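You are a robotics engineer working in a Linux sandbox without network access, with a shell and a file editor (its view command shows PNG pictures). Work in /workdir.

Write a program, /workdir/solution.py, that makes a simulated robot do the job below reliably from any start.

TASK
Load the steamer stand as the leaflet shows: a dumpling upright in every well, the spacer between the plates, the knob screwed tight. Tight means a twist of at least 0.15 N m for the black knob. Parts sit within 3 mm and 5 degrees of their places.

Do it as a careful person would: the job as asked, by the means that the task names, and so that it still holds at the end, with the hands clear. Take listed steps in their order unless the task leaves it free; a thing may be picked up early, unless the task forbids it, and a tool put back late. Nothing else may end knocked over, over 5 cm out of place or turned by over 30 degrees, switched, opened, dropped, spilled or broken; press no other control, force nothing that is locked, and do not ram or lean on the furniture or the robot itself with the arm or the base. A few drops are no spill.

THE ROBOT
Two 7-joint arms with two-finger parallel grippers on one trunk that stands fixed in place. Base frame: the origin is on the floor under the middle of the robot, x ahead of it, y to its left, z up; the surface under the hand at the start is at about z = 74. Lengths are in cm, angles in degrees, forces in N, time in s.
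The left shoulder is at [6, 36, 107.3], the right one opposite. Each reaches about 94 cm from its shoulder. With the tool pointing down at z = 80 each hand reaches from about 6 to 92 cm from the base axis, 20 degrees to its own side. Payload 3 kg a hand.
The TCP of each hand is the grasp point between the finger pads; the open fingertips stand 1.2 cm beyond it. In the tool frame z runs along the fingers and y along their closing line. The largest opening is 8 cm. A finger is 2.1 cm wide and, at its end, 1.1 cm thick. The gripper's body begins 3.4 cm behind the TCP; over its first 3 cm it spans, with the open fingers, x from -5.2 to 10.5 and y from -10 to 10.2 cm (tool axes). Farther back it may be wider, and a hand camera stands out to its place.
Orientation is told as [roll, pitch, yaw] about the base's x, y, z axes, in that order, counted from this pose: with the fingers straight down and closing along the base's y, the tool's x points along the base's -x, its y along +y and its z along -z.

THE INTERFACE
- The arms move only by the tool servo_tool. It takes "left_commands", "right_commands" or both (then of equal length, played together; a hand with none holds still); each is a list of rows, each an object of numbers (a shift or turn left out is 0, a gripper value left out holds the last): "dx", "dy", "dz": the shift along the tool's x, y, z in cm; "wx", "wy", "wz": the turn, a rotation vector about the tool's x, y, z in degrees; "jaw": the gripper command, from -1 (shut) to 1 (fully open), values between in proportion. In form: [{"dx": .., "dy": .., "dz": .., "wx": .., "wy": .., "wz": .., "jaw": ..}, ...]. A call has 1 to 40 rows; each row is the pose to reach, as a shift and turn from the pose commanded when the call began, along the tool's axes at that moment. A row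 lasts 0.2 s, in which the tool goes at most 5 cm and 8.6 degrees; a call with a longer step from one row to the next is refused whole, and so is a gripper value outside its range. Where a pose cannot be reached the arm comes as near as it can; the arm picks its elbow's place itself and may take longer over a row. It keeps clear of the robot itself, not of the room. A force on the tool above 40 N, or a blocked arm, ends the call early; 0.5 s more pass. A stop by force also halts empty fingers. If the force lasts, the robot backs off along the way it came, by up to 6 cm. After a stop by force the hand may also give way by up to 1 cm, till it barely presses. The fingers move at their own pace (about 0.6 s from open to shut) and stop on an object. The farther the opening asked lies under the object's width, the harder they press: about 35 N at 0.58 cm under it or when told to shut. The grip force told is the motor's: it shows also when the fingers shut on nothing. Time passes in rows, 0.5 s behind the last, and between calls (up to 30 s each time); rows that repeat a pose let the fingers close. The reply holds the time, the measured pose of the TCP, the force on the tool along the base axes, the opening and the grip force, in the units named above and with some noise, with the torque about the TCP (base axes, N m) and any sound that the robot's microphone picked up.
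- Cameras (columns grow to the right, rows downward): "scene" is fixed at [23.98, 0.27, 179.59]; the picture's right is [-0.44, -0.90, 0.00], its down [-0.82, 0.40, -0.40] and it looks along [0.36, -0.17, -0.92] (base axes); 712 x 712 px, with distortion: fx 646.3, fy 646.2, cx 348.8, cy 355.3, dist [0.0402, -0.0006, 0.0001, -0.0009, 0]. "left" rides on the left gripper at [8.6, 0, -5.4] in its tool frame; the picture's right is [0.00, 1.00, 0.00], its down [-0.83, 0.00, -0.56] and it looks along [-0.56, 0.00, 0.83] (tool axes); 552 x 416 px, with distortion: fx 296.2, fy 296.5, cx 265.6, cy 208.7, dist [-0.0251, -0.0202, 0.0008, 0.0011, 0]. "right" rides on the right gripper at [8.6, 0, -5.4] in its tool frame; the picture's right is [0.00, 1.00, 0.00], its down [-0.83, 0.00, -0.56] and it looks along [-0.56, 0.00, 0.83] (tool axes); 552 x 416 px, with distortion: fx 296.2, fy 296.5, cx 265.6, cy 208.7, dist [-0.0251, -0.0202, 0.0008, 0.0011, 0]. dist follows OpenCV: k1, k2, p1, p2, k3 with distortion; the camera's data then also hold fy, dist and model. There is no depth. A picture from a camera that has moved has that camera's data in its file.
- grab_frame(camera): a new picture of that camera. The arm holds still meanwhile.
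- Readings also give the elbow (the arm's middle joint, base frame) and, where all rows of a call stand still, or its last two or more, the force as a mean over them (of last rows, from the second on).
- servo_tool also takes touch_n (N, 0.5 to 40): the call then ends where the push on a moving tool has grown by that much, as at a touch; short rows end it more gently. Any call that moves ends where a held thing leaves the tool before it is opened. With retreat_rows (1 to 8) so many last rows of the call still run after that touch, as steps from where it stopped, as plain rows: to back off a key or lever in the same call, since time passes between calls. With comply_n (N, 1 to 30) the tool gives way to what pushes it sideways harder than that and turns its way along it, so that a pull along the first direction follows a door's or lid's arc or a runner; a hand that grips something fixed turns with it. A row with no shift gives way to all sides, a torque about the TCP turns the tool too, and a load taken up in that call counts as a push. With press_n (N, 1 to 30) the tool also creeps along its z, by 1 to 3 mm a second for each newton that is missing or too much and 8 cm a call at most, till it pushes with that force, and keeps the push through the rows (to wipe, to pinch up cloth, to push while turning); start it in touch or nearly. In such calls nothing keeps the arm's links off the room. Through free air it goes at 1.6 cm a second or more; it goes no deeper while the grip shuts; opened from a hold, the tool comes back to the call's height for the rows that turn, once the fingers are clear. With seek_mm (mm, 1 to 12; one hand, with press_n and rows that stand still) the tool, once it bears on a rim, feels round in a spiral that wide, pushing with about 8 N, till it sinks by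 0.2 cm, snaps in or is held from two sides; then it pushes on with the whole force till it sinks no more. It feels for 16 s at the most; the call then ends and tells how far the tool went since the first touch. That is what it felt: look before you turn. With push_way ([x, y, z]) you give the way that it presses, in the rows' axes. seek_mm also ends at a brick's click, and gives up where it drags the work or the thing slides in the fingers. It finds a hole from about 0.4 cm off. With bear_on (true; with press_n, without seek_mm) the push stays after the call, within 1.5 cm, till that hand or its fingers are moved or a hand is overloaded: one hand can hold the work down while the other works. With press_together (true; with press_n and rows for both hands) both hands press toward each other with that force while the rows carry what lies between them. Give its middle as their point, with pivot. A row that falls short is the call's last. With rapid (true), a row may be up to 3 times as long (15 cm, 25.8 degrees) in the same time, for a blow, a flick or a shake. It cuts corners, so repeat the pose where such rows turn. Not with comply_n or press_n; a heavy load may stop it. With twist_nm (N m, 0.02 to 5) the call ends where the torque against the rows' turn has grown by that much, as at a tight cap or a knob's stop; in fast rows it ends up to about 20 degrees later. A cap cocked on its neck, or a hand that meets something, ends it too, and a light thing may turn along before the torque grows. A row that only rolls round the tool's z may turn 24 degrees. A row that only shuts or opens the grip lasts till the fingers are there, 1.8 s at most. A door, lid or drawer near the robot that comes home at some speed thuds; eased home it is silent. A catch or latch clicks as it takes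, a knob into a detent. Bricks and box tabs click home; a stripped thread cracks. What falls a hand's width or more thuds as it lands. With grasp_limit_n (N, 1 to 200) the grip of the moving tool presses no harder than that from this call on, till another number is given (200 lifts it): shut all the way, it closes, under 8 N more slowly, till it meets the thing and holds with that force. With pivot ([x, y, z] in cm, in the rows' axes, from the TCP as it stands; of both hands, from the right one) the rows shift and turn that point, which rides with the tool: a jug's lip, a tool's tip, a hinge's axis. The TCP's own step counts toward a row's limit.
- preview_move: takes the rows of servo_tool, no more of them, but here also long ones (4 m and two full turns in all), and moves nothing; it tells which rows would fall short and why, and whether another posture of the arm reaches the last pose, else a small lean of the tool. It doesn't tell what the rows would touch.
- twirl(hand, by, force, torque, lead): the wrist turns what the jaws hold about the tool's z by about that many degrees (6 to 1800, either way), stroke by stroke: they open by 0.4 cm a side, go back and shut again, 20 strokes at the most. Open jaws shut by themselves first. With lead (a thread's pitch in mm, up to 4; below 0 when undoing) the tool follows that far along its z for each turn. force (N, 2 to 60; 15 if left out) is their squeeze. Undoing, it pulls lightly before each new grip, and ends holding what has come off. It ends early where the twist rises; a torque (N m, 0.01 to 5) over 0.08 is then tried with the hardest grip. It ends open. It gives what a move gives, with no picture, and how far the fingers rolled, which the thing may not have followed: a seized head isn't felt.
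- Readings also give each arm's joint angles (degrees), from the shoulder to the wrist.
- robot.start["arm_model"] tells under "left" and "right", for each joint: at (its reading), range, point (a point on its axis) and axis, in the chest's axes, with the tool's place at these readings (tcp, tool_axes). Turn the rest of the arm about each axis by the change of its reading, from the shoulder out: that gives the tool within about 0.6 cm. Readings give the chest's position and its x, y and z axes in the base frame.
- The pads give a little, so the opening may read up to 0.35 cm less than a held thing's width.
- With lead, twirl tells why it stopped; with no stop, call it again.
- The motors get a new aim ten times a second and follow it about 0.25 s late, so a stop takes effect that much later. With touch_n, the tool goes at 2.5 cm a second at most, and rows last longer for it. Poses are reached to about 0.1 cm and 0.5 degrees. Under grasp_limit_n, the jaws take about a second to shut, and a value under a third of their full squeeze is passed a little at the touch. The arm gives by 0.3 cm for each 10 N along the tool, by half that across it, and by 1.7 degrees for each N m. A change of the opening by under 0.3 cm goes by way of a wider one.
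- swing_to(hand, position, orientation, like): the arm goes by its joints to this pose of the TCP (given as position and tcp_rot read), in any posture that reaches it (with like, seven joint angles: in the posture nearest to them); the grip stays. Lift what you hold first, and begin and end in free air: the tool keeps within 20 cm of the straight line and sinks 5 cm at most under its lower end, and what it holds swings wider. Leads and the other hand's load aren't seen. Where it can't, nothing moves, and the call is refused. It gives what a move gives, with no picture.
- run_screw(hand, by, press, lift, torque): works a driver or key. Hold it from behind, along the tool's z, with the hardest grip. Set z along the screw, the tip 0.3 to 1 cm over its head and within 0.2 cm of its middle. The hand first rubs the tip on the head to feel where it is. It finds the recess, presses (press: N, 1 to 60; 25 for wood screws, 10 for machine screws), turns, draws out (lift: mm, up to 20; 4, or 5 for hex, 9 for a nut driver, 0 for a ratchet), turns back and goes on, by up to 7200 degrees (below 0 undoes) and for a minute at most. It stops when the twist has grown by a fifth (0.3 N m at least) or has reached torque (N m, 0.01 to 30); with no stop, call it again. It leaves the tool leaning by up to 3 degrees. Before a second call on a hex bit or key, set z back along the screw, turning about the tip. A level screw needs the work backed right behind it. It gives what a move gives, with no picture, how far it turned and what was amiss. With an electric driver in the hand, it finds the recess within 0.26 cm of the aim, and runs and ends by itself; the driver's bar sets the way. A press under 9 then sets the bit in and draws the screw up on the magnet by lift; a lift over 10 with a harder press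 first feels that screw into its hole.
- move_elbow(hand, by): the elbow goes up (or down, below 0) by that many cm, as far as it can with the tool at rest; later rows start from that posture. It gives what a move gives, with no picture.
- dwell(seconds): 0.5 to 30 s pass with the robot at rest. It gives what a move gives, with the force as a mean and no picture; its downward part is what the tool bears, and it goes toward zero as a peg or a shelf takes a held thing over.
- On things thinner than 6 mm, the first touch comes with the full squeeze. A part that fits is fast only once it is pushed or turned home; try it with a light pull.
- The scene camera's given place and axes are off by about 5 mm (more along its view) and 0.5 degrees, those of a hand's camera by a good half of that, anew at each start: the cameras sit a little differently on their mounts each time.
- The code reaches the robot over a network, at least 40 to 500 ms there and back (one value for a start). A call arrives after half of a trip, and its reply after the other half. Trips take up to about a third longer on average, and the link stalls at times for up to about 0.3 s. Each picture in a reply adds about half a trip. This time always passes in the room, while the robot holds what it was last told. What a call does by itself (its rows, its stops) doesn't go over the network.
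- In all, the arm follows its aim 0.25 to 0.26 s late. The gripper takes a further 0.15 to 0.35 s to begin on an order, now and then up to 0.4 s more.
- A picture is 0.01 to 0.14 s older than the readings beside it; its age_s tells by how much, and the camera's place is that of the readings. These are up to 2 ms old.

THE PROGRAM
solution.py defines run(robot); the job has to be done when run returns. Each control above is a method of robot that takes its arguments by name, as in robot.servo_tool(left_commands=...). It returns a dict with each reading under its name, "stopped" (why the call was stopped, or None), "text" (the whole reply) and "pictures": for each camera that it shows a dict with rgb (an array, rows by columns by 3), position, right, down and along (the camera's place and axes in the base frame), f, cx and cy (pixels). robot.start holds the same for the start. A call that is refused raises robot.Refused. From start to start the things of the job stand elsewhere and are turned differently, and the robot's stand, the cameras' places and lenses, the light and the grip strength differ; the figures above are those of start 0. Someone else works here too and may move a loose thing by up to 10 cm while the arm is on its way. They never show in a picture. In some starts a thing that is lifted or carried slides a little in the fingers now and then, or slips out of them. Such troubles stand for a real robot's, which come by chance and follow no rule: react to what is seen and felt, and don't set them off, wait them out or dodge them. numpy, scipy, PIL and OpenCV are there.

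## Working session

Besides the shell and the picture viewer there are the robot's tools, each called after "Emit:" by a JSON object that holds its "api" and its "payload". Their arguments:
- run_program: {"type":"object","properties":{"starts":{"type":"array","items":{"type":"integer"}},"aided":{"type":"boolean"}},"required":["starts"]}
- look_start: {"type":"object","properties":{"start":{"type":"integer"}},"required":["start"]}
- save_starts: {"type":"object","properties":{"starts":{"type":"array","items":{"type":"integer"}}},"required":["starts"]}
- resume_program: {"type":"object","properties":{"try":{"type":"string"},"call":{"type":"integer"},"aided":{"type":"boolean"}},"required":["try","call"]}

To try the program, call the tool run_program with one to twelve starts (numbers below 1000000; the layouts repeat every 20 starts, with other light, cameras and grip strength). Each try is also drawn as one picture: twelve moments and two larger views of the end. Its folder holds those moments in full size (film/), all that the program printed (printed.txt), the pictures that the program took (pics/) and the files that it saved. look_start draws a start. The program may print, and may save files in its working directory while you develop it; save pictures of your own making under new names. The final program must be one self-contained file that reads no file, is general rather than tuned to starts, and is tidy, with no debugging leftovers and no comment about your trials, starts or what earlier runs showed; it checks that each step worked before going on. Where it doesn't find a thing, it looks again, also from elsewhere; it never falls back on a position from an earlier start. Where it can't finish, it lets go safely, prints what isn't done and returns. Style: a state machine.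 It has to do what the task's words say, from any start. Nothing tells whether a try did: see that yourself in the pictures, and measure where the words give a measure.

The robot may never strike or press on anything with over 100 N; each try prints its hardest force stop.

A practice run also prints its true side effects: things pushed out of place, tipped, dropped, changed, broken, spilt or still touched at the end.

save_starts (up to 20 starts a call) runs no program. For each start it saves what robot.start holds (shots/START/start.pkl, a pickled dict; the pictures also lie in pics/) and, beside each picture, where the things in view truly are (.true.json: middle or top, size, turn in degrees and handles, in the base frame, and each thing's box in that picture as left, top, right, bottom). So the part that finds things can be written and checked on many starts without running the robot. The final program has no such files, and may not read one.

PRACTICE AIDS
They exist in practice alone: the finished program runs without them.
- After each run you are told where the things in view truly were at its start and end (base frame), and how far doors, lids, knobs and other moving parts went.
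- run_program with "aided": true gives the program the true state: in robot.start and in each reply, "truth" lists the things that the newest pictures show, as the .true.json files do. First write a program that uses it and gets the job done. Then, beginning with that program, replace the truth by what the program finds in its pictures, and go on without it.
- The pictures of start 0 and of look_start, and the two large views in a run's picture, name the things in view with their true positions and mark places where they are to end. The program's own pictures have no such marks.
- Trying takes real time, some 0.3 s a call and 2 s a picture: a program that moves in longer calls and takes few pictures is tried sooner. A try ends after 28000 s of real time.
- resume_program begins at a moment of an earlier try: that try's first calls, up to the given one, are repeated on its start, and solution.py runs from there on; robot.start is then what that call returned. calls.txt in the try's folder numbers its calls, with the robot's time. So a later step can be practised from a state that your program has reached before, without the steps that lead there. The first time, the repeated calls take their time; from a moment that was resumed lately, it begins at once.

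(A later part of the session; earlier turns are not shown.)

Emit:
{"api": "run_program", "payload": {"starts": [309,310,311,312,314,315,316,318,319,300,303,305]}}

```text
start 309: the program ran to its end; ended at 826 s after 391 calls; force stops 0; side effects: none; picture: runs/038_start309/film.png
truly, at the start (base frame, cm): steamer stand middle [61.0, 12.0, 81.4], turned -90.0 degrees; steamer plate middle [74.5, 29.0, 76.8], turned -90.0 degrees; rice dumpling middle [55.0, -4.0, 76.9], turned -90.0 degrees; rice dumpling middle [55.0, -13.5, 76.9], turned -53.0 degrees; rice dumpling middle [57.0, -24.7, 76.9], turned 108.0 degrees; steamer plate middle [58.0, 39.0, 76.8], turned -90.0 degrees; rice dumpling middle [65.0, -4.0, 76.9], turned -90.0 degrees; rice dumpling middle [65.0, -13.5, 76.9], turned -53.0 degrees; rice dumpling middle [65.0, -23.0, 76.9], turned -16.0 degrees; brass spacer middle [77.0, -4.0, 76.1], turned -90.0 degrees; black knob middle [78.6, 41.2, 76.4], turned 174.0 degrees; brown board middle [66.0, 12.0, 74.5], turned -90.0 degrees
truly, at the end (base frame, cm): steamer plate middle [57.3, 18.9, 84.8], turned -172.0 degrees; rice dumpling middle [56.6, 23.4, 79.5], turned -2.0 degrees; rice dumpling middle [60.8, 21.8, 85.3], turned 84.0 degrees; steamer plate middle [57.3, 18.8, 79.0], turned -111.0 degrees; rice dumpling middle [53.7, 16.0, 79.5], turned 40.0 degrees; rice dumpling middle [53.0, 20.6, 85.3], turned -103.0 degrees; rice dumpling middle [57.9, 14.3, 85.3], turned -12.0 degrees; black knob middle [57.3, 18.9, 88.0], turned 173.0 degrees; orange t-shirt middle [58.9, 71.2, 77.8]; blue plastic basin middle [69.5, 70.7, 76.5], turned -90.0 degrees; checked towel middle [79.3, 71.5, 76.9]
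calibrate: the stand has moved
The steamer stand is loaded and its knob is tight.

start 310: the program ran to its end; ended at 916 s after 413 calls; force stops 0; side effects: none; picture: runs/038_start310/film.png
truly, at the start (base frame, cm): steamer stand middle [51.0, 2.0, 81.4], turned -90.0 degrees; steamer plate middle [64.5, 19.0, 76.8], turned -90.0 degrees; rice dumpling middle [45.0, -14.0, 76.9], turned -90.0 degrees; rice dumpling middle [45.0, -23.5, 76.9], turned -53.0 degrees; rice dumpling middle [46.6, -33.1, 76.9], turned -119.0 degrees; steamer plate middle [48.0, 29.0, 76.8], turned -90.0 degrees; rice dumpling middle [56.5, -15.7, 76.9], turned 70.0 degrees; rice dumpling middle [55.0, -23.5, 76.9], turned -53.0 degrees; rice dumpling middle [55.0, -33.0, 76.9], turned -16.0 degrees; brass spacer middle [68.4, -14.4, 76.1], turned 86.0 degrees; black knob middle [67.0, 37.0, 76.4], turned -90.0 degrees; brown board middle [56.0, 2.0, 74.5], turned -90.0 degrees
truly, at the end (base frame, cm): steamer plate middle [52.3, 2.2, 84.8], turned -63.0 degrees; rice dumpling middle [48.6, 4.5, 85.3], turned -40.0 degrees; rice dumpling middle [56.5, 4.3, 85.3], turned -115.0 degrees; steamer plate middle [52.3, 2.2, 79.0], turned 118.0 degrees; rice dumpling middle [48.3, 0.0, 79.5], turned -13.0 degrees; rice dumpling middle [52.2, -2.5, 85.3], turned 25.0 degrees; black knob middle [52.3, 2.2, 88.0], turned 175.0 degrees; orange t-shirt middle [48.9, 61.2, 77.8]; blue plastic basin middle [59.5, 60.7, 76.5], turned -90.0 degrees; checked towel middle [69.3, 61.5, 76.9]
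dumplings: the dumpling slipped out of the fingers
spacer: the spacer slipped out of the fingers
The steamer stand is loaded and its knob is tight.

start 311: the program ran to its end; ended at 759 s after 399 calls; force stops 0; side effects: none; picture: runs/038_start311/film.png
truly, at the start (base frame, cm): steamer stand middle [56.0, 2.0, 81.4], turned -90.0 degrees; steamer plate middle [69.5, 19.0, 76.8], turned -90.0 degrees; rice dumpling middle [49.2, -15.2, 76.9], turned -36.0 degrees; rice dumpling middle [50.0, -23.5, 76.9], turned -53.0 degrees; rice dumpling middle [50.0, -33.0, 76.9], turned -16.0 degrees; steamer plate middle [53.0, 29.0, 76.8], turned -90.0 degrees; rice dumpling middle [61.8, -14.3, 76.9], turned -148.0 degrees; rice dumpling middle [60.0, -23.5, 76.9], turned -53.0 degrees; rice dumpling middle [61.1, -34.1, 76.9], turned 79.0 degrees; brass spacer middle [72.0, -14.0, 76.1], turned -90.0 degrees; black knob middle [71.8, 38.7, 76.4], turned -136.0 degrees; brown board middle [61.0, 2.0, 74.5], turned -90.0 degrees
truly, at the end (base frame, cm): steamer plate middle [56.5, 2.7, 84.8], turned -61.0 degrees; rice dumpling middle [52.6, 0.4, 79.5], turned 126.0 degrees; rice dumpling middle [52.6, 5.0, 85.3], turned -86.0 degrees; rice dumpling middle [56.4, -1.9, 85.3], turned -6.0 degrees; steamer plate middle [56.5, 2.7, 79.0], turned -1.0 degrees; rice dumpling middle [60.5, 4.8, 85.3], turned 75.0 degrees; black knob middle [56.5, 2.6, 88.0], turned 174.0 degrees; orange t-shirt middle [53.8, 61.2, 77.8]; blue plastic basin middle [64.5, 60.7, 76.5], turned -90.0 degrees; checked towel middle [74.3, 61.5, 76.9]
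knob: the knob does not stand upright
The steamer stand is loaded and its knob is tight.

start 312: the program ran to its end; ended at 722 s after 391 calls; force stops 0; side effects: none; picture: runs/038_start312/film.png
truly, at the start (base frame, cm): steamer stand middle [59.5, 2.2, 81.4], turned -77.0 degrees; steamer plate middle [74.5, 19.0, 76.8], turned -90.0 degrees; rice dumpling middle [55.0, -14.0, 76.9], turned -90.0 degrees; rice dumpling middle [55.0, -23.5, 76.9], turned -53.0 degrees; rice dumpling middle [55.0, -33.0, 76.9], turned -16.0 degrees; steamer plate middle [58.0, 29.0, 76.8], turned -90.0 degrees; rice dumpling middle [65.0, -12.2, 76.9], turned -44.0 degrees; rice dumpling middle [65.0, -23.5, 76.9], turned -53.0 degrees; rice dumpling middle [65.0, -33.0, 76.9], turned -16.0 degrees; brass spacer middle [77.0, -14.0, 76.1], turned -90.0 degrees; black knob middle [77.0, 37.0, 76.4], turned -90.0 degrees; brown board middle [66.0, 2.0, 74.5], turned -90.0 degrees
truly, at the end (base frame, cm): steamer stand middle [59.6, 1.7, 81.4], turned -88.0 degrees; steamer plate middle [59.6, 1.7, 84.8], turned 176.0 degrees; rice dumpling middle [55.5, -0.4, 79.5], turned 61.0 degrees; rice dumpling middle [63.5, -0.9, 79.5], turned -136.0 degrees; rice dumpling middle [59.4, -2.9, 85.3], turned -18.0 degrees; steamer plate middle [59.6, 1.7, 79.0], turned -4.0 degrees; rice dumpling middle [55.8, 4.3, 85.3], turned -106.0 degrees; rice dumpling middle [63.8, 3.6, 85.3], turned -24.0 degrees; black knob middle [59.6, 1.7, 88.0], turned -118.0 degrees; orange t-shirt middle [58.8, 61.2, 77.8]; blue plastic basin middle [69.5, 60.7, 76.5], turned -90.0 degrees; checked towel middle [79.3, 61.5, 76.9]
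dumplings: the dumpling has moved
The steamer stand is loaded and its knob is tight.

start 314: the program ran to its end; ended at 5192 s after 1832 calls; force stops 0; side effects: none; picture: runs/038_start314/film.png
truly, at the start (base frame, cm): steamer stand middle [55.1, 11.9, 81.4], turned -90.0 degrees; steamer plate middle [68.6, 28.9, 76.8], turned -90.0 degrees; rice dumpling middle [49.2, -4.1, 76.9], turned -90.0 degrees; rice dumpling middle [49.2, -13.6, 76.9], turned -53.0 degrees; rice dumpling middle [48.0, -20.9, 76.9], turned -88.0 degrees; steamer plate middle [51.2, 37.3, 76.8], turned 90.0 degrees; rice dumpling middle [58.0, -2.5, 76.9], turned 69.0 degrees; rice dumpling middle [57.7, -15.3, 76.9], turned 29.0 degrees; rice dumpling middle [57.3, -21.9, 76.9], turned 121.0 degrees; brass spacer middle [71.2, -4.1, 76.1], turned -90.0 degrees; black knob middle [71.1, 46.9, 76.4], turned -90.0 degrees; brown board middle [60.1, 11.9, 74.5], turned -90.0 degrees; steamer stand leaflet middle [93.8, -8.8, 87.3], turned -90.0 degrees
truly, at the end (base frame, cm): steamer stand middle [55.1, 11.7, 81.4], turned -90.0 degrees; steamer plate middle [68.6, 28.9, 76.8], turned -90.0 degrees; rice dumpling middle [51.9, 8.6, 79.7], turned 38.0 degrees; rice dumpling middle [51.5, -17.4, 76.4], turned 154.0 degrees; rice dumpling middle [48.0, -20.9, 76.9], turned -88.0 degrees; steamer plate middle [55.1, 11.7, 79.0], turned 136.0 degrees; rice dumpling middle [53.7, 16.4, 79.4], turned 126.0 degrees; rice dumpling middle [59.6, 10.7, 79.5], turned -51.0 degrees; rice dumpling middle [57.3, -21.9, 76.9], turned 121.0 degrees; brass spacer middle [56.6, 15.3, 79.5], turned -6.0 degrees; black knob middle [71.1, 46.9, 76.4], turned -90.0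 degrees; orange t-shirt middle [53.8, 71.2, 77.8]; blue plastic basin middle [64.5, 70.7, 76.5], turned -90.0 degrees; checked towel middle [74.3, 71.5, 76.9]
lower_plate: the plate slipped out of the fingers
dumplings: the dumpling slipped out of the fingers
spacer: the spacer slipped out of the fingers
spacer: the spacer does not stand upright
spacer: no spacer is in view
spacer: no spacer is in view
spacer: no spacer is in view
spacer: no spacer is in view
spacer: no spacer is in view
spacer: no spacer is in view
spacer: no spacer is in view
spacer: no spacer is in view
spacer: no spacer is in view
spacer: no spacer is in view
spacer: no spacer is in view
spacer: no spacer is in view
spacer: no spacer is in view
spacer: no spacer is in view
spacer: no spacer is in view
spacer: no spacer is in view
spacer: no spacer is in view
spacer: no spacer is in view
spacer: no spacer is in view
spacer: no spacer is in view
spacer: no spacer is in view
spacer: no spacer is in view
spacer: no spacer is in view
spacer: no spacer is in view
spacer: no spacer is in view
spacer: no spacer is in view
spacer: no spacer is in view
spacer: no spacer is in view
spacer: no spacer is in view
spacer: no spacer is in view
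spacer: no spacer is in view
spacer: no spacer is in view
spacer: no spacer is in view
spacer: no spacer is in view
spacer: no spacer is in view
spacer: no spacer is in view
spacer: no spacer is in view
Not done. Still to be loaded: plate (1), knob (1), spacer (1), dumpling (3). The knob is not tight.

start 315: the program ran to its end; ended at 752 s after 402 calls; force stops 0; side effects: none; picture: runs/038_start315/film.png
truly, at the start (base frame, cm): steamer stand middle [56.0, 7.0, 81.4], turned -90.0 degrees; steamer plate middle [69.5, 24.0, 76.8], turned -90.0 degrees; rice dumpling middle [50.0, -9.0, 76.9], turned -90.0 degrees; rice dumpling middle [48.6, -18.8, 76.9], turned 132.0 degrees; rice dumpling middle [49.7, -26.3, 76.9], turned 81.0 degrees; steamer plate middle [53.0, 34.0, 76.8], turned -90.0 degrees; rice dumpling middle [58.6, -7.6, 76.9], turned -112.0 degrees; rice dumpling middle [60.0, -18.5, 76.9], turned -53.0 degrees; rice dumpling middle [60.0, -28.0, 76.9], turned -16.0 degrees; brass spacer middle [72.0, -9.0, 76.1], turned -90.0 degrees; black knob middle [71.6, 40.9, 76.4], turned 152.0 degrees; brown board middle [61.0, 7.0, 74.5], turned -90.0 degrees
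truly, at the end (base frame, cm): steamer stand middle [56.1, 7.3, 81.4], turned -95.0 degrees; steamer plate middle [56.1, 7.3, 84.8], turned -174.0 degrees; rice dumpling middle [52.6, 4.4, 79.5], turned 74.0 degrees; rice dumpling middle [60.5, 5.5, 79.5], turned 92.0 degrees; rice dumpling middle [51.9, 9.1, 85.3], turned 37.0 degrees; steamer plate middle [56.2, 7.3, 79.0], turned 7.0 degrees; rice dumpling middle [55.6, 11.9, 79.5], turned -62.0 degrees; rice dumpling middle [56.7, 2.7, 85.3], turned -11.0 degrees; rice dumpling middle [59.9, 10.0, 85.3], turned -18.0 degrees; brass spacer middle [56.2, 7.3, 81.9], turned -97.0 degrees; black knob middle [56.1, 7.3, 88.0], turned 137.0 degrees; orange t-shirt middle [53.8, 66.2, 77.8]; blue plastic basin middle [64.5, 65.7, 76.5], turned -90.0 degrees; checked towel middle [74.3, 66.5, 76.9]
dumplings: the dumpling has moved
The steamer stand is loaded and its knob is tight.

start 316: the program ran to its end; ended at 704 s after 349 calls; force stops 0; side effects: none; picture: runs/038_start316/film.png
truly, at the start (base frame, cm): steamer stand middle [61.0, 7.0, 81.4], turned -90.0 degrees; steamer plate middle [74.5, 24.0, 76.8], turned -90.0 degrees; rice dumpling middle [55.0, -9.0, 76.9], turned -90.0 degrees; rice dumpling middle [55.0, -18.5, 76.9], turned -53.0 degrees; rice dumpling middle [54.8, -25.8, 76.9], turned 146.0 degrees; steamer plate middle [58.0, 34.0, 76.8], turned -90.0 degrees; rice dumpling middle [65.0, -9.0, 76.9], turned -90.0 degrees; rice dumpling middle [65.0, -18.5, 76.9], turned -53.0 degrees; rice dumpling middle [65.0, -28.0, 76.9], turned -16.0 degrees; brass spacer middle [76.1, -8.5, 76.1], turned 13.0 degrees; black knob middle [77.7, 35.9, 76.4], turned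 -65.0 degrees; brown board middle [66.0, 7.0, 74.5], turned -90.0 degrees
truly, at the end (base frame, cm): steamer plate middle [60.8, 6.8, 84.8], turned -55.0 degrees; rice dumpling middle [57.0, 4.1, 79.5], turned 75.0 degrees; rice dumpling middle [56.7, 8.8, 85.3], turned -106.0 degrees; rice dumpling middle [61.2, 2.2, 85.3], turned 165.0 degrees; steamer plate middle [60.8, 6.8, 79.0], turned 5.0 degrees; rice dumpling middle [64.6, 9.5, 85.3], turned -19.0 degrees; black knob middle [60.8, 6.8, 88.0], turned 18.0 degrees; orange t-shirt middle [58.8, 66.2, 77.8]; blue plastic basin middle [69.5, 65.7, 76.5], turned -90.0 degrees; checked towel middle [79.3, 66.5, 76.9]
The steamer stand is loaded and its knob is tight.

start 318: the program ran to its end; ended at 891 s after 420 calls; force stops 0; side effects: none; picture: runs/038_start318/film.png
truly, at the start (base frame, cm): steamer stand middle [61.0, -3.0, 81.4], turned -90.0 degrees; steamer plate middle [74.5, 14.0, 76.8], turned -90.0 degrees; rice dumpling middle [55.6, -19.9, 76.9], turned 44.0 degrees; rice dumpling middle [55.0, -28.5, 76.9], turned -53.0 degrees; rice dumpling middle [55.0, -38.0, 76.9], turned -16.0 degrees; steamer plate middle [58.0, 24.0, 76.8], turned -90.0 degrees; rice dumpling middle [65.0, -19.0, 76.9], turned -90.0 degrees; rice dumpling middle [65.0, -28.5, 76.9], turned -53.0 degrees; rice dumpling middle [65.1, -35.8, 76.9], turned -56.0 degrees; brass spacer middle [75.2, -18.7, 76.1], turned 10.0 degrees; black knob middle [75.8, 28.9, 76.4], turned -2.0 degrees; brown board middle [66.0, -3.0, 74.5], turned -90.0 degrees
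truly, at the end (base frame, cm): steamer plate middle [61.1, -3.1, 84.8], turned -59.0 degrees; rice dumpling middle [57.1, -5.5, 79.5], turned -155.0 degrees; rice dumpling middle [57.0, -0.8, 85.3], turned -76.0 degrees; rice dumpling middle [64.9, -0.7, 85.3], turned -15.0 degrees; steamer plate middle [61.1, -3.1, 79.0], turned 1.0 degrees; rice dumpling middle [61.2, -7.7, 85.3], turned -41.0 degrees; black knob middle [61.1, -3.1, 88.0], turned 25.0 degrees; orange t-shirt middle [58.9, 56.2, 77.8]; blue plastic basin middle [69.5, 55.7, 76.5], turned -90.0 degrees; checked towel middle [79.3, 56.5, 76.9]
The steamer stand is loaded and its knob is tight.

start 319: the program ran to its end; ended at 721 s after 400 calls; force stops 0; side effects: none; picture: runs/038_start319/film.png
truly, at the start (base frame, cm): steamer stand middle [61.0, 7.0, 81.4], turned -90.0 degrees; steamer plate middle [74.5, 24.0, 76.8], turned -90.0 degrees; rice dumpling middle [55.0, -9.0, 76.9], turned -90.0 degrees; rice dumpling middle [55.0, -18.5, 76.9], turned -53.0 degrees; rice dumpling middle [55.0, -28.0, 76.9], turned -16.0 degrees; steamer plate middle [58.0, 34.0, 76.8], turned -90.0 degrees; rice dumpling middle [65.0, -9.0, 76.9], turned -90.0 degrees; rice dumpling middle [65.0, -18.5, 76.9], turned -53.0 degrees; rice dumpling middle [64.2, -26.1, 76.9], turned -139.0 degrees; brass spacer middle [75.0, -7.7, 76.1], turned -75.0 degrees; black knob middle [77.0, 42.0, 76.4], turned -90.0 degrees; brown board middle [66.0, 7.0, 74.5], turned -90.0 degrees
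truly, at the end (base frame, cm): steamer plate middle [61.2, 7.0, 84.8], turned -174.0 degrees; rice dumpling middle [57.3, 4.3, 79.5], turned 76.0 degrees; rice dumpling middle [57.1, 8.8, 85.3], turned -104.0 degrees; rice dumpling middle [64.9, 9.7, 85.3], turned -19.0 degrees; steamer plate middle [61.1, 7.0, 79.0], turned 5.0 degrees; rice dumpling middle [61.7, 2.4, 85.3], turned -137.0 degrees; black knob middle [61.2, 7.0, 88.0], turned -166.0 degrees; orange t-shirt middle [58.8, 66.2, 77.8]; blue plastic basin middle [69.5, 65.7, 76.5], turned -90.0 degrees; checked towel middle [79.3, 66.5, 76.9]
spacer: the spacer has moved
The steamer stand is loaded and its knob is tight.

start 300: the program ran to its end; ended at 919 s after 471 calls; force stops 0; side effects: none; picture: runs/038_start300/film.png
truly, at the start (base frame, cm): steamer stand middle [55.6, -8.6, 81.4], turned -89.0 degrees; steamer plate middle [68.8, 8.6, 76.8], turned -89.0 degrees; rice dumpling middle [48.2, -25.3, 76.9], turned -134.0 degrees; rice dumpling middle [49.9, -34.2, 76.9], turned -52.0 degrees; rice dumpling middle [50.3, -45.1, 76.9], turned 175.0 degrees; steamer plate middle [52.2, 18.4, 76.8], turned -89.0 degrees; rice dumpling middle [59.8, -24.5, 76.9], turned -89.0 degrees; rice dumpling middle [61.8, -35.9, 76.9], turned -5.0 degrees; rice dumpling middle [60.0, -43.5, 76.9], turned -15.0 degrees; brass spacer middle [71.8, -24.4, 76.1], turned -89.0 degrees; black knob middle [71.1, 26.6, 76.4], turned -89.0 degrees; brown board middle [60.5, -8.5, 74.5], turned -89.0 degrees
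truly, at the end (base frame, cm): steamer plate middle [56.3, -8.4, 84.8], turned -60.0 degrees; rice dumpling middle [52.3, -10.8, 79.5], turned 53.0 degrees; rice dumpling middle [60.3, -6.1, 85.3], turned 166.0 degrees; steamer plate middle [56.3, -8.4, 79.0], turned 0.0 degrees; rice dumpling middle [52.4, -6.0, 85.3], turned 17.0 degrees; rice dumpling middle [56.3, -12.9, 85.3], turned -21.0 degrees; black knob middle [56.3, -8.4, 88.0], turned -8.0 degrees; orange t-shirt middle [53.8, 51.2, 77.8]; blue plastic basin middle [64.5, 50.7, 76.5], turned -90.0 degrees; checked towel middle [74.3, 51.5, 76.9]
dumplings: the dumpling slipped out of the fingers
dumplings: the dumpling slipped out of the fingers
dumplings: the dumpling has moved
upper_plate: the plate slipped out of the fingers
The steamer stand is loaded and its knob is tight.

start 303: the program ran to its end; ended at 779 s after 414 calls; force stops 0; side effects: none; picture: runs/038_start303/film.png
truly, at the start (base frame, cm): steamer stand middle [56.0, -3.0, 81.4], turned -90.0 degrees; steamer plate middle [69.5, 14.0, 76.8], turned -90.0 degrees; rice dumpling middle [50.0, -19.0, 76.9], turned -90.0 degrees; rice dumpling middle [50.0, -28.5, 76.9], turned -53.0 degrees; rice dumpling middle [50.0, -38.0, 76.9], turned -16.0 degrees; steamer plate middle [53.0, 24.0, 76.8], turned -90.0 degrees; rice dumpling middle [60.0, -19.0, 76.9], turned -90.0 degrees; rice dumpling middle [60.0, -28.5, 76.9], turned -53.0 degrees; rice dumpling middle [60.0, -38.0, 76.9], turned -16.0 degrees; brass spacer middle [72.0, -19.0, 76.1], turned -90.0 degrees; black knob middle [72.0, 32.0, 76.4], turned -90.0 degrees; brown board middle [61.0, -3.0, 74.5], turned -90.0 degrees
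truly, at the end (base frame, cm): steamer plate middle [56.5, -2.9, 84.8], turned -62.0 degrees; rice dumpling middle [52.5, -5.0, 79.5], turned 80.0 degrees; rice dumpling middle [52.6, -0.5, 85.3], turned -31.0 degrees; rice dumpling middle [60.6, -0.7, 85.3], turned -6.0 degrees; steamer plate middle [56.5, -2.9, 79.0], turned -1.0 degrees; rice dumpling middle [56.3, -7.4, 85.3], turned 30.0 degrees; black knob middle [56.5, -2.9, 88.0], turned -123.0 degrees; orange t-shirt middle [53.9, 56.2, 77.8]; blue plastic basin middle [64.5, 55.7, 76.5], turned -90.0 degrees; checked towel middle [74.3, 56.5, 76.9]
dumplings: the dumpling slipped out of the fingers
dumplings: the dumpling slipped out of the fingers
The steamer stand is loaded and its knob is tight.

start 305: the program ran to its end; ended at 699 s after 354 calls; force stops 0; side effects: none; picture: runs/038_start305/film.png
truly, at the start (base frame, cm): steamer stand middle [66.6, 5.8, 81.4], turned -137.0 degrees; steamer plate middle [81.4, 23.7, 76.8], turned 4.0 degrees; rice dumpling middle [60.0, -9.0, 76.9], turned -90.0 degrees; rice dumpling middle [60.0, -18.5, 76.9], turned -53.0 degrees; rice dumpling middle [60.0, -28.0, 76.9], turned -16.0 degrees; steamer plate middle [63.0, 34.0, 76.8], turned -90.0 degrees; rice dumpling middle [70.0, -9.0, 76.9], turned -90.0 degrees; rice dumpling middle [70.0, -16.9, 76.9], turned -30.0 degrees; rice dumpling middle [70.0, -28.0, 76.9], turned -16.0 degrees; brass spacer middle [81.0, -7.1, 76.1], turned 76.0 degrees; black knob middle [80.9, 41.8, 76.4], turned -15.0 degrees; brown board middle [71.0, 7.0, 74.5], turned -90.0 degrees
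truly, at the end (base frame, cm): steamer plate middle [67.2, 6.0, 84.8], turned -58.0 degrees; rice dumpling middle [63.3, 3.4, 79.5], turned 64.0 degrees; rice dumpling middle [63.2, 8.1, 85.3], turned -87.0 degrees; rice dumpling middle [71.1, 8.4, 85.3], turned -23.0 degrees; steamer plate middle [67.2, 5.9, 79.0], turned 1.0 degrees; rice dumpling middle [67.3, 1.4, 85.3], turned -4.0 degrees; black knob middle [67.2, 6.0, 88.0], turned -34.0 degrees; orange t-shirt middle [63.8, 66.2, 77.8]; blue plastic basin middle [74.5, 65.7, 76.5], turned -90.0 degrees; checked towel middle [84.3, 66.5, 76.9]
The steamer stand is loaded and its knob is tight.
```

View /workdir/runs/038_start314/film.png

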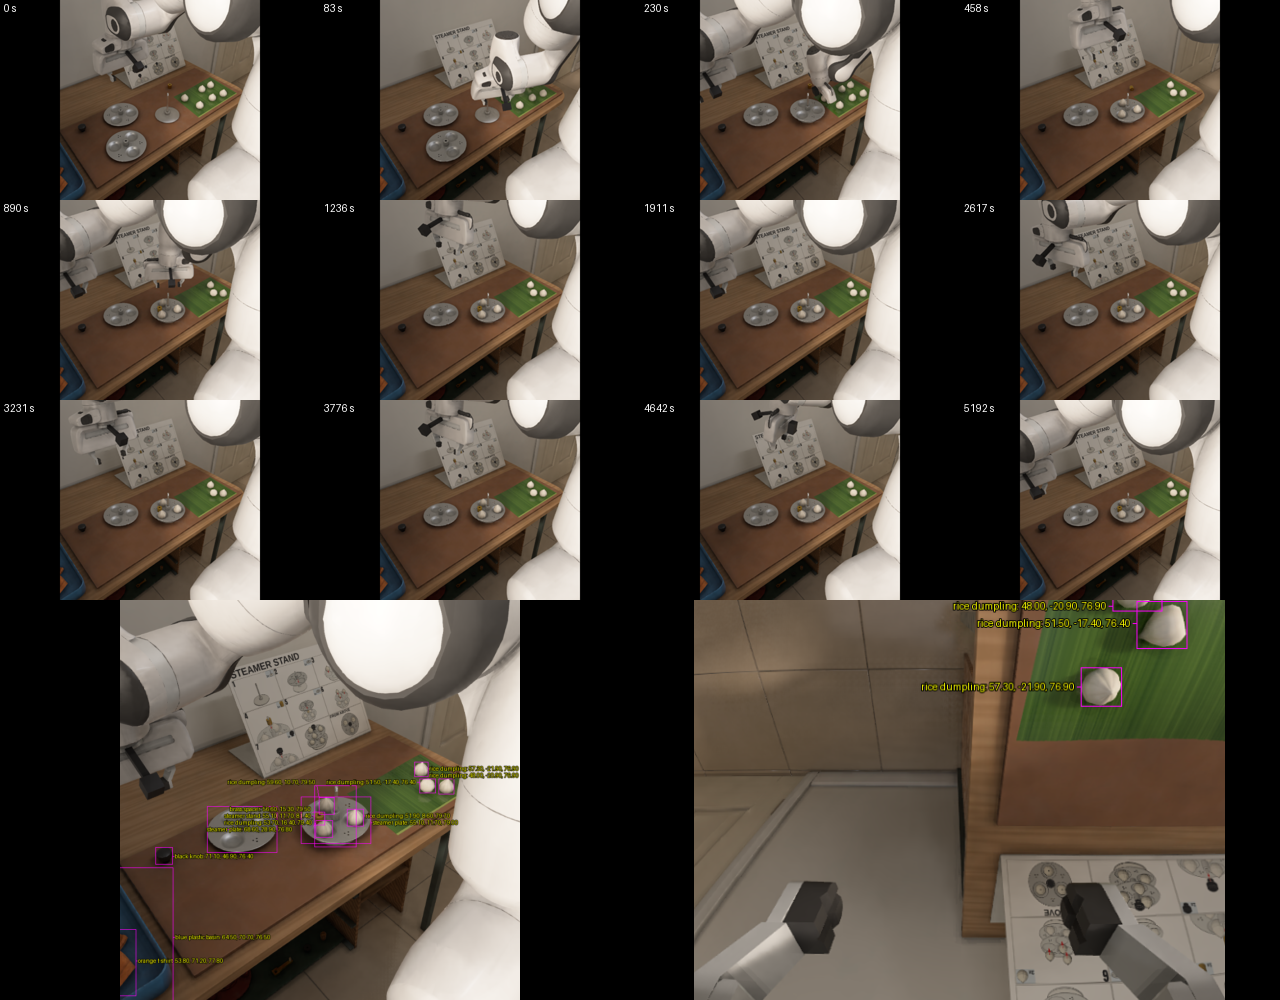

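```bash
cd /workdir; sed -n 278,508p src/p4_job.py
```

```text
    def other(self, arm):
        return self.right if arm is self.left else self.left

    def use(self, arm):
        """Takes the other arm out of this one's way."""
        self.park(self.other(arm))
        return arm

    def arms_for(self, place):
        """Both arms, first the one on that place's side of the stand."""
        return self.arms if place[1] > self.stand[1] else self.arms[::-1]

    def grip_point(self, kind, place, yaw, tilt):
        return place[:3] + UP * kind.grip_height(tilt) + heading(yaw) * 0.2 * (tilt == ROD_TILT)

    def strains(self, arm, kind, place, tilt, yaws):
        obstacles = self.obstacles(place)
        return np.array([strain(arm, self.grip_point(kind, place, yaw, tilt), yaw, tilt, kind.gape, obstacles)
                         for yaw in yaws])

    def plan(self, arm, part, goal, tilts):
        """The yaw to take a part with and a tilt that also serves at the goal, or None. The goal may name a yaw."""
        best, least = None, np.inf
        here, there = arm.yaws(part.pose), arm.yaws(goal)
        turns = there - here[:, None]
        detours = abs(turns) / 1000
        if self.setbacks:  # each new attempt favours another side
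            detours += 0.15 * np.cos(np.radians(here[:, None] + 100 * self.setbacks))
        if len(goal) > 3:
            detours[abs(wrap(part.pose[3] + turns - goal[3], part.kind.period)) > 5] = np.inf
        for rank, tilt in enumerate(tilts):
            total = self.strains(arm, part.kind, part.pose, tilt, here) + 0.08 * rank
            total += (self.strains(arm, part.kind, goal, tilt, there) + detours).min(axis=1)
            if total.min() < least:
                best, least = (here[total.argmin()], tilt), total.min()
        return best

    def best_yaw(self, arm, goal, yaws=None):
        """The yaw to put the carried part down with."""
        yaws = arm.yaws(goal) if yaws is None else yaws
        if len(goal) > 3:
            yaws = yaws[abs(wrap(yaws + self.turn - goal[3], arm.load.period)) < 6.5]
        total = self.strains(arm, arm.load, goal, self.tilt, yaws) + abs(yaws - arm.yaw) / 1000
        if not np.isfinite(total).any():
            raise Setback(f'the hand has no room to put the {arm.load.name} in its place')
        return yaws[total.argmin()]

    def aim(self, goal, yaw):
        """Where the TCP is when the carried part stands at the goal."""
        return goal[:3] - attitude(yaw, self.tilt) @ self.offset

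    def load_place(self, arm):
        return arm.position + arm.axes @ self.offset

    def load_height(self, arm):
        return self.load_place(arm)[2] - self.level

    # ------------------------------------------------------------ handling

    def hover(self, arm, part, yaw, tilt):
        self.use(arm).open(part.kind.gape)
        if span(arm.position, part.pose) > 2 or abs(arm.tilt - tilt) + abs(arm.yaw - yaw) > 5:
            self.travel(arm, part.pose, yaw, tilt)
        arm.go(self.grip_point(part.kind, part.pose, yaw, tilt) + 5 * UP, yaw, tilt, step=2.5)

    def straddle(self, arm, part, yaw, tilt):
        point = self.grip_point(part.kind, part.pose, yaw, tilt)
        arm.go(point + 0.3 * UP, yaw, tilt, step=1, touch_n=5)
        arm.settle(point, tolerance=0.1)

    def close_on(self, arm, part, tilt):
        arm.grip(part.kind)
        self.origin, self.turn, self.tilt = part.pose[:3], part.pose[3] - arm.yaw, tilt
        self.offset = (part.pose[:3] - arm.position) @ arm.axes * [1, 0, 1]
        self.loose = [other for other in self.loose if span(other.pose, part.pose) > 1.5]

    def grasp(self, arm, part, yaw, tilt):
        """Closes the fingers on a measured part, looking twice on the way down that it stays put and stands upright."""
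        kind = part.kind
        slack = ON_ROD if kind is PLATE and span(part.pose, self.stand) < 1 else ON_BOARD
        self.hover(arm, part, yaw, tilt)
        above = arm.look()
        pose, score = measure(above, kind, part.pose, slack)
        if not above.confirms(kind, pose, score) or span(pose, part.pose) > 0.8:
            raise Setback(f'the {kind.name} has moved')
        part.pose = pose
        self.straddle(arm, part, yaw, tilt)
        close = arm.look()
        if kind.rests and toppled(part.views + [above, close], kind, pose):
            self.suspect = part
            raise Setback(f'the {kind.name} does not stand upright')
        again, score = measure(close, kind, pose, slack)
        if not close.confirms(kind, again, score) or span(again, pose) > 0.6:
            raise Setback(f'the {kind.name} is not between the fingers')
        self.close_on(arm, part, tilt)

    def grip_in_place(self, *parts):
        """The first of these parts that a hand can take where it is: arm, part, yaw and tilt."""
        for part in parts:
            for arm in self.arms_for(part.pose):
                grip = self.plan(arm, part, part.pose[:3], part.kind.tilts)
                if grip:
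                    return (arm, part, *grip)
        if PLATE.radius < span(parts[0].pose, self.stand) < 22:
            self.blocked = parts[0].pose
        raise Setback(f'no hand can get at the {parts[0].kind.name}')

    def take(self, arm, part, goal, tilts):
        """Measures a part on the board and grasps it so that it can go to the goal; tells whether there is a way."""
        grip = self.plan(arm, part, goal[:3], tilts)
        if grip:
            self.use(arm).open(part.kind.gape)
            self.travel(arm, part.pose, grip[0], min(grip[1], 15))
            self.sight(arm, part)
            if self.tiers and span(part.pose, self.stand) < PLATE.radius + part.kind.radius + 0.3:
                raise Setback(f'the {part.kind.name} lies under the rim of the lower plate')
            grip = self.plan(arm, part, goal, tilts)
        if grip:
            self.grasp(arm, part, *grip)
        return bool(grip)

    def fetch(self, kind, goal, tilts):
        """Takes the handiest part of this kind and returns the arm. Where none is handy, one is first moved."""
        def rank(part):
            centre = self.arms_for(part.pose)[0].shoulder if kind is PLATE else self.stand
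            return self.has_fallen(part), span(part.pose, centre)

        parts = sorted(self.on_board(kind), key=rank)
        if not parts:
            raise Setback(f'no {kind.name} is in view')
        for choice, part in product((0, 1), parts):
            arm = self.arms_for(part.pose)[choice]
            if self.take(arm, part, goal, tilts):
                return arm
        arm, part, _, _ = self.grip_in_place(*parts)
        spots = (spot for room in (max(kind.radius + 2, 7), kind.radius + 2)
                 for spot in self.free_spots(part, room, arm, 66))
        spot = first(spots, f'no place is free for the {kind.name}')
        goal = upright(spot, part.pose[3] + 40) if kind is PLATE else spot
        if not self.take(arm, part, goal, kind.tilts):
            raise Setback(f'the hand cannot get at the {kind.name}')
        self.set_down(arm, goal)
        raise Setback(f'the {kind.name} had to be brought to a better place first')

    def set_down(self, arm, spot):
        if arm.load is STAND:
            arm.slide(0.7 if span(spot, self.origin) < 6 else 4.5, 0.7)
            arm.go(self.aim(spot, arm.yaw) * FLAT + UP * arm.position[2], step=1)
            self.stand = spot
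        else:
            yaw = self.best_yaw(arm, spot)
            self.travel(arm, self.aim(spot, yaw), yaw, self.tilt)
            arm.go(self.aim(spot, yaw) + 3 * UP, step=2, touch_n=6)
        self.lower_and_let_go(arm, spot[2])

    def lower_and_let_go(self, arm, height):
        for _ in range(2):
            arm.slide(height - self.load_place(arm)[2] - 0.8, 0.2, touch_n=2)
            if self.load_place(arm)[2] < height + 0.5:
                break
        self.let_go(arm)

    def let_go(self, arm):
        arm.open(arm.load.gape)
        self.rise(arm)

    def carry_to(self, arm, goal_of, yaws=None):
        """Carries a small part over its goal, looking until the stand is found at rest."""
        for _ in range(5):
            yaw = self.best_yaw(arm, goal_of(), yaws)
            self.travel(arm, self.aim(goal_of(), yaw), yaw, self.tilt)
            # From over a well the view is slanting, and less exact than the last one from above.
            if self.sight_stack(arm.look(), doubt=0.2 * (arm.load is DUMPLING)) < 0.5:
                return
        raise Setback('the stand does not come to rest')

    def touch_stud(self, arm, depth):
        """Lowers the carried part over the stud until it is this deep or meets something."""
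        arm.settle(self.stand + UP * (STUD_TOP + 1.1), self.offset)
        arm.slide(-1.1 - depth, 0.15, touch_n=3)

    def thread(self, arm, seat):
        """Brings the carried part's bore over the rod. Where it catches, it is pushed on, and only then felt round."""
        self.touch_stud(arm, 1.8)
        if self.load_height(arm) > STUD_TOP - 1.2:
            arm.slide(STUD_TOP - 2.3 - self.load_height(arm), 0.15, touch_n=8)
        if self.load_height(arm) > STUD_TOP - 1.2:
            arm.seek()
        if self.load_height(arm) > STUD_TOP - 1.2:
            raise Setback(f'the {arm.load.name} does not go onto the rod')
        self.origin = self.stand + UP * seat

    def over_well(self, kind, well):
        """Where a dumpling is let go: as deep in its well as the fingers get."""
        return self.well(*well) + UP * (ON_PLATE.fingertips - kind.fingertips)

    def seat_dumpling(self, arm, well):
        goal = self.over_well(arm.load, well)
        if self.load_place(arm)[2] > goal[2] + 3:
            arm.go(self.aim(goal, arm.yaw) + 2.2 * UP, step=2, touch_n=4)
        arm.settle(goal + 0.8 * UP, self.offset)
        if arm.slide(goal[2] - self.load_place(arm)[2], 0.15, touch_n=1.2):
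            arm.slide(0.1, 0.1)
        arm.settle(goal * FLAT + UP * self.load_place(arm)[2], self.offset)
        self.filled.add(well)
        self.let_go(arm)

    def rockings(self, arm, part):
        """Ways to turn a toppled part up far enough not to fall back: cost, arm, yaw, tilts before and after."""
        lean, yaws = np.radians(part.kind.lean), arm.yaws(part.pose)
        strains = np.array([self.strains(arm, part.kind, part.pose, tilt, yaws) for tilt in RIGHTING_TILTS])
        for (i, before), (j, after) in permutations(enumerate(RIGHTING_TILTS), 2):
            turn, askew = np.radians(after - before), np.radians(part.pose[3] - yaws)
            leans = np.degrees(np.arccos(np.cos(lean) * np.cos(turn) - np.sin(lean) * np.sin(turn) * np.cos(askew)))
            for yaw, cost, left in zip(yaws, strains[min(i, j):max(i, j) + 1].max(axis=0), leans):
                if np.isfinite(cost) and left < max(part.kind.lean - 70, 22):
                    yield cost + left / 15, arm, yaw, before, after

    def set_aside(self, arm, part):
        """Puts the carried part down nearby, so that the hand has room to rock it lengthwise."""
        options = []
        for spot in islice(self.free_spots(part, 5.5, arm, 72), 0, None, 13):
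            yaws = arm.yaws(spot)
            costs = np.max([self.strains(arm, part.kind, spot, tilt, yaws) for tilt in RIGHTING_TILTS[::4]], axis=0)
            costs = ndimage.gaussian_filter1d(np.minimum(costs, 10), 0.7)
            options.append((costs.min() + span(spot, part.pose) / 20, upright(spot, yaws[costs.argmin()])))
        _, goal = first(sorted(options, key=lambda option: option[0]), f'no place is free for the {part.kind.name}')
        self.origin = goal[:3]
        self.set_down(arm, goal)
```

```bash
cd /workdir; cat src/p1_model.py; cat src/p3_arm.py
```

```text
"""Loads the steamer stand in the leaflet's order: lower plate, three dumplings, spacer,
upper plate staggered by 60 degrees, three dumplings, knob.

Lengths are in cm, angles in degrees and forces in N. A pose is [x, y, z, yaw, pitch, roll]
of the middle of a part's underside; a plate has a well toward its yaw. A hand's attitude is
its yaw and its tilt about the closing line; with a positive tilt the wrist leans toward the yaw.
"""
from contextlib import suppress
from dataclasses import dataclass, field, replace
from itertools import islice, permutations, product

import cv2
import numpy as np
from scipy import ndimage
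from scipy.spatial.transform import Rotation

UP = np.array([0.0, 0.0, 1.0])
FLAT = np.array([1.0, 1.0, 0.0])

# Heights over the board that the stand is on.
TABLE_GUESS = 74.5
TIER_SEATS = (2.2, 8.0)
SPACER_SEAT = 5.8
SPACER_RELEASE = 7.7
KNOB_SEAT = 11.6
KNOB_GRIP = 14.0
STUD_TOP = 12.8
TRAVEL = 17.5
PARKED = 28

BOARD_SIZE = (35, 86)
WELL_CIRCLE = 4.6
WELL_FLOOR = 0.3
LEEWAY = (0.18, 0.26)  # of a dumpling in its well: aimed at, and allowed
STAGGER = 60
STROKE = 260
SEATED_NM = 0.09
TIGHT_NM = (0.22, 0.19, 0.17)  # asked for in successive goes; all lie over the leaflet's 0.15
STRETCH_LIMIT = 70.5
NEUTRAL_POSTURE = [0, 10, 0, 115, 0, 55]
MAX_SETBACKS = 40
MAX_STEPS = 300


class Setback(Exception):
    """A step did not work out; its state is tried again after a fresh look."""


def first(options, complaint):
    for option in options:
        return option
    raise Setback(complaint)


# ---------------------------------------------------------------- geometry

def heading(angle):
    return np.array([np.cos(np.radians(angle)), np.sin(np.radians(angle)), 0.0])


def bearing(vector):
    return np.degrees(np.arctan2(vector[1], vector[0]))


def span(a, b):
    """The level distance between two places."""
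    return np.hypot(a[0] - b[0], a[1] - b[1])


def wrap(angle, period=360):
    return (angle + period / 2) % period - period / 2


def attitude(yaw, tilt, roll=0.0):
    """The tool's axes, as columns in the base frame."""
    return Rotation.from_euler('xyz', [roll, tilt, yaw], degrees=True).as_matrix() @ np.diag([-1.0, 1.0, -1.0])


def upright(place, yaw=0.0):
    return np.r_[place[:3], yaw, 0.0, 0.0]


def turn_of(pose):
    return Rotation.from_euler('zyx', pose[3:6], degrees=True)


def placed(points, pose):
    return turn_of(pose).apply(points) + pose[:3]


def solid(*profile, at=(0, 0, 0)):
    """Points on a convex solid of revolution, given by (radius, height) pairs."""
    circle = np.array([heading(angle) for angle in range(0, 360, 5)])
    return np.vstack([circle * radius + UP * height for radius, height in profile]) + at


def balls(size, height, circle=0.0, count=1):
    """Spheres [x, y, z, radius] in a ring; they stand in for a thing when moves are planned."""
    return np.array([np.r_[heading(360 * k / count) * circle + UP * height, size] for k in range(count)])


# ---------------------------------------------------------------- the parts

@dataclass(frozen=True, eq=False)
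class Kind:
    name: str
    colour: str      # its class in View.colours
    radius: float
    waist: float     # the height at which it is widest
    shape: tuple     # convex pieces whose outlines show in a picture
    body: np.ndarray
    width: float     # between the pads
    gape: float      # the opening for taking it
    squeeze: float
    fingertips: float  # the height that the fingers reach down to
    tilts: tuple     # of the hand, best first
    rests: tuple = ()  # the leans at which it may come to lie after a fall
    foot: float = 0    # the radius that it stands on
    lean: float = 0
    period: float = 180  # of the yaws that are alike to the hand

    def grip_height(self, tilt):
        tilt = np.radians(tilt)
        return self.fingertips + 1.2 * np.cos(tilt) + 1.05 * abs(np.sin(tilt))

    def lying(self, lean):
        """The same thing fallen over toward its yaw, its waist over its place."""
        points = np.vstack(self.shape + (solid((self.foot, 0)),)) - UP * self.waist
        points = Rotation.from_euler('y', lean, degrees=True).apply(points)
        return replace(self, shape=(points - UP * points[:, 2].min(),), fingertips=0.4, rests=(), lean=lean)


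@dataclass(eq=False)
class Part:
    kind: Kind
    pose: np.ndarray
    views: list = field(default_factory=list)  # taken on the way down to it

    def body(self):
        return self.kind.body + np.r_[self.pose[:3], 0]


WELLS = tuple(solid((2.84, 1.3), at=WELL_CIRCLE * heading(a)) for a in (0, 120, 240))
VENTS = tuple(solid((0.18, 1.25), at=out * heading(a) + side * heading(a + 90))
              for a in (60, 180, 300) for out, side in ((6.25, 0), (5.425, 0.476), (5.425, -0.476)))

STAND = Kind('stand', 'grey', 5.8, 0.3, (solid((5.79, 0.33)),),
             np.vstack([balls(0.8, 0, 5, 16)] + [balls(0.4, z) for z in np.arange(12.4, 1, -0.5)]),
             0.8, 3.0, 200, 12.0, (0, -10, -20, 15))
PLATE = Kind('plate', 'grey', 8.0, 1.3, (solid((8.0, 1.25)),) + WELLS + VENTS,
             np.vstack([balls(0.7, 0.6, 7.3, 30), balls(0.7, 0.6, 5, 15), balls(1.2, 2.6)]),
             2.0, 4.0, 200, 1.6, (0, -8, -14, -20, 15, 30, 45), period=120)
DUMPLING = Kind('dumpling', 'pale', 1.85, 1.4,
                (solid((1.25, 0), (1.72, 0.4), (1.87, 0.9), (1.88, 1.35), (1.75, 1.95), (1.28, 2.6), (0.1, 3.9)),),
                np.vstack([balls(1.9, 1.4), balls(0.8, 3.1)]),
                3.55, 6.0, 6, 0.5, (0, 8, -8, 15, -15, 22, -20, 30, 45), rests=(49, 100, 124))
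ON_PLATE = replace(DUMPLING, gape=5.4, fingertips=1.15, rests=())  # the fingers stay over the wells' rims
SPACER = Kind('spacer', 'brass', 1.1, 1.1,
              (solid((1.07, 0), (1.07, 2.2)), solid((1.07, 2.2)), solid((0.45, 2.2))),
              balls(1.5, 1.1), 2.1, 4.2, 12, 1.0, (0, -8, -14, -20, 15, 25), rests=(90,))
KNOB = Kind('knob', 'dark', 1.6, 1.9, (solid((1.55, 1.25), (1.55, 2.55), (0.8, 2.85)),),
            balls(1.8, 1.7), 3.05, 5.0, 200, 0.9, (0, -8, -14, -20, 15, 30), rests=(63, 90, 180), foot=0.75)

# The lower plate goes down with the hand leaning, so that the rod passes between palm and camera.
ROD_TILT = 52
RIGHTING_TILTS = (-24, -20, -10, 0, 10, 22, 32, 42, 53)


# ---------------------------------------------------------------- the arms

class Arm:
    """One arm with its gripper and camera. Moves are counted from the measured pose."""

    def __init__(self, robot, readings, name):
        self.robot, self.readings, self.name = robot, readings, name
        self.side = 1 if name == 'left' else -1
        joint = robot.start['arm_model'][name]['point'][0]
        self.shoulder = np.array(readings['chest position']) + np.array(joint) @ np.array(readings['chest axes'])
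        self.mount = np.zeros(6)
        self.wood = None
        self.load = None

    def read(self, key):
        return self.readings[f'{self.name}_{key}']

    @property
    def position(self):
        return np.array(self.read('position'))

    @property
    def axes(self):
        roll, tilt, yaw = self.read('tcp_rot')
        return attitude(yaw, tilt, roll)

    @property
    def tilt(self):
        return self.read('tcp_rot')[1]

    @property
    def yaw(self):
        """The yaw, counted on past half a turn as far as the wrist is wound."""
        wound = self.outward(self.position) + self.side * self.read('joint angles')[6]
        return wound + wrap(self.read('tcp_rot')[2] - wound)

    @property
    def twisted(self):
        """Whether shoulder and upper arm are wound against each other, which costs reach."""
        return abs(self.read('joint angles')[2]) > 55

    def outward(self, place):
        return bearing(place[:3] - self.shoulder)

    def yaws(self, place):
        """The yaws that the wrist can take over a place, in rising order."""
        return np.sort(self.outward(place) + self.side * np.arange(-170, 101, 10))

    def stretch(self, position, axes):
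        """How far the wrist is from the shoulder with the tool in this pose."""
        wrist = position - 20.7 * axes[:, 2] - self.shoulder
        along = wrist @ axes[:, 2]
        return np.hypot(along, np.sqrt(max(wrist @ wrist - along ** 2, 0)) - 8.8)

    def within_reach(self, position, axes, limit=STRETCH_LIMIT):
        while self.stretch(position, axes) > limit and span(position, self.shoulder) > 30:
            position = position - 0.2 * heading(self.outward(position))
        return position

    def servo(self, rows, **options):
        """Plays rows; tells whether they were stopped."""
        reply = self.robot.servo_tool(**{f'{self.name}_commands': rows}, **options)
        self.readings.update(reply)
        if self.load and ('left the tool' in (reply['stopped'] or '') or self.read('finger_force') < 1.5
                          or self.read('opening') < self.load.width - 0.7):
            kind, self.load = self.load, None
            raise Setback(f'the {kind.name} slipped out of the fingers')
        return bool(reply['stopped'])

    def follow(self, path, **options):
        position, axes = self.position, self.axes
        steps = [np.r_[(goal - position) @ axes, Rotation.from_matrix(axes.T @ turn).as_rotvec(degrees=True)]
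                 for goal, turn in path]
        return self.servo([dict(zip(('dx', 'dy', 'dz', 'wx', 'wy', 'wz'), map(float, step))) for step in steps],
                          **options)

    def go(self, position, yaw=None, tilt=None, step=4.0, **options):
        """Moves through free air, on a line that is drawn in toward the shoulder where it is out of reach."""
        start, start_turn = self.position, np.array([self.yaw, self.tilt])
        turn = np.array([self.yaw if yaw is None else yaw, self.tilt if tilt is None else tilt]) - start_turn
        count = int(max(1, np.ceil(np.linalg.norm(position - start) / step), np.ceil(np.linalg.norm(turn) / 7)))
        path = []
        for share in np.minimum(np.arange(1, count + 3) / count, 1):
            axes = attitude(*start_turn + share * turn)
            path.append((self.within_reach(start + share * (position - start), axes, STRETCH_LIMIT + 0.5), axes))
        for part in np.array_split(np.arange(len(path)), np.ceil(len(path) / 22)):
            if self.follow([path[k] for k in part], **options) or np.linalg.norm(self.position - path[part[-1]][0]) > 2:
                raise Setback(f'the {self.name} hand did not get through: {self.readings["stopped"]}')

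    def untwist(self):
        with suppress(self.robot.Refused):
            self.readings.update(self.robot.swing_to(
                hand=self.name, position=self.read('position'), orientation=self.read('tcp_rot'),
                like=NEUTRAL_POSTURE + [self.read('joint angles')[6]]))

    def settle(self, goal, offset=(0, 0, 0), tolerance=0.06):
        """Brings a point of the tool frame to a goal nearby, closer than one move does."""
        for _ in range(4):
            error = goal - self.position - self.axes @ offset
            if np.hypot(*error[:2]) < tolerance and abs(error[2]) < 0.15:
                return
            count = int(np.ceil(np.linalg.norm(error) / 0.5))
            self.follow([(self.position + 0.85 * error * min(k / count, 1), self.axes) for k in range(1, count + 2)],
                        touch_n=8)
        if np.linalg.norm(goal - self.position - self.axes @ offset) > 0.4:
            raise Setback(f'the {self.name} hand does not come to its place')

    def slide(self, rise, step, **options):
        """Moves straight up or down; tells whether it was stopped on the way."""
        count = int(np.clip(np.ceil(abs(rise) / step), 1, 40))
        return self.follow([(self.position + UP * rise * k / count, self.axes) for k in range(1, count + 1)], **options)

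    def seek(self):
        """Presses down lightly and feels round until the load drops in."""
        self.servo([{}] * 3, press_n=3, seek_mm=6, push_way=(-UP @ self.axes).tolist())

    def roll(self, angle, pace=22, wait=0, **options):
        """Turns about the tool's axis, clockwise from above, after some still rows; tells whether it was stopped."""
        count = int(max(1, np.ceil(abs(angle) / pace)))
        shares = np.clip(np.arange(1 - wait, count + 3) / count, 0, 1)
        return self.servo([{'wz': float(angle * share)} for share in shares], **options)

    def open(self, width):
        self.load = None
        if abs(self.read('opening') - width) > 0.2:
            self.servo([{'jaw': width / 4 - 1}])

    def grip(self, kind):
        self.servo([{'jaw': -1}], grasp_limit_n=kind.squeeze)
        if abs(self.read('opening') - kind.width) > 0.45:
            self.open(kind.gape)
            raise Setback(f'the fingers did not close on the {kind.name}')
        self.load = kind

    def look(self):
        picture = self.robot.grab_frame(camera=self.name)['pictures'][self.name]
        return View(picture, self.mount, self.wood, self.read('opening'), self.load not in (None, PLATE))


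def hand_boxes(opening):
    """Fingers, palm, marker, camera bracket and wrist as boxes in the tool frame: lower and upper corners."""
    gap = opening / 2
    boxes = np.array([[-1.05, gap, -1.0, 1.05, gap + 1.3, 1.2], [-1.05, -gap - 1.3, -1.0, 1.05, -gap, 1.2],
                      [-1.3, gap, -3.4, 1.3, gap + 3, -1.0], [-1.3, -gap - 3, -3.4, 1.3, -gap, -1.0],
                      [-3.2, -10.2, -11, 3.2, 10.2, -3.37], [-5.2, -2, -11, -3, 2, -4.5],
                      [3, -2.2, -11, 4.4, 2.2, -5.9], [3, -0.7, -11, 10.5, 0.7, -7],
                      [7.5, -1.4, -11, 10.5, 1.4, -3.4],
                      [-4.3, -3.5, -11, 4.3, 3.5, -6.2], [-5.5, -5.5, -30, 5.5, 5.5, -9.5]])
    return boxes[:, :3], boxes[:, 3:]


def strain(arm, position, yaw, tilt, opening, obstacles):
    """How awkward a pose of the hand is; infinite where it is out of reach or touches an obstacle."""
    axes = attitude(yaw, tilt)
    stretch = max(arm.stretch(position, axes), arm.stretch(position + 6 * UP, axes))
    lower, upper = hand_boxes(opening)
    near = obstacles[np.linalg.norm(obstacles[:, :3] - position, axis=1) < 36]
    middles = ((near[:, :3] - position) @ axes)[:, None]
    gaps = np.linalg.norm(np.maximum(np.maximum(lower - middles, middles - upper), 0), axis=2) - near[:, 3:]
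    gap = gaps.min(initial=3.0)
    lean = -axes[:, 2] * FLAT
    inward, across = max(-lean @ heading(arm.outward(position)), 0), max(-arm.side * lean[1], 0)
    if stretch > STRETCH_LIMIT or gap < 0.25 or inward > 0.38:
        return np.inf
    wound = abs(arm.side * (yaw - arm.outward(position)) + 20)
    return max(1 / gap - 0.7, 0) + 0.2 * max(stretch - 66, 0) + 0.3 * (wound / 140) ** 2 + 0.6 * (inward + across)
```

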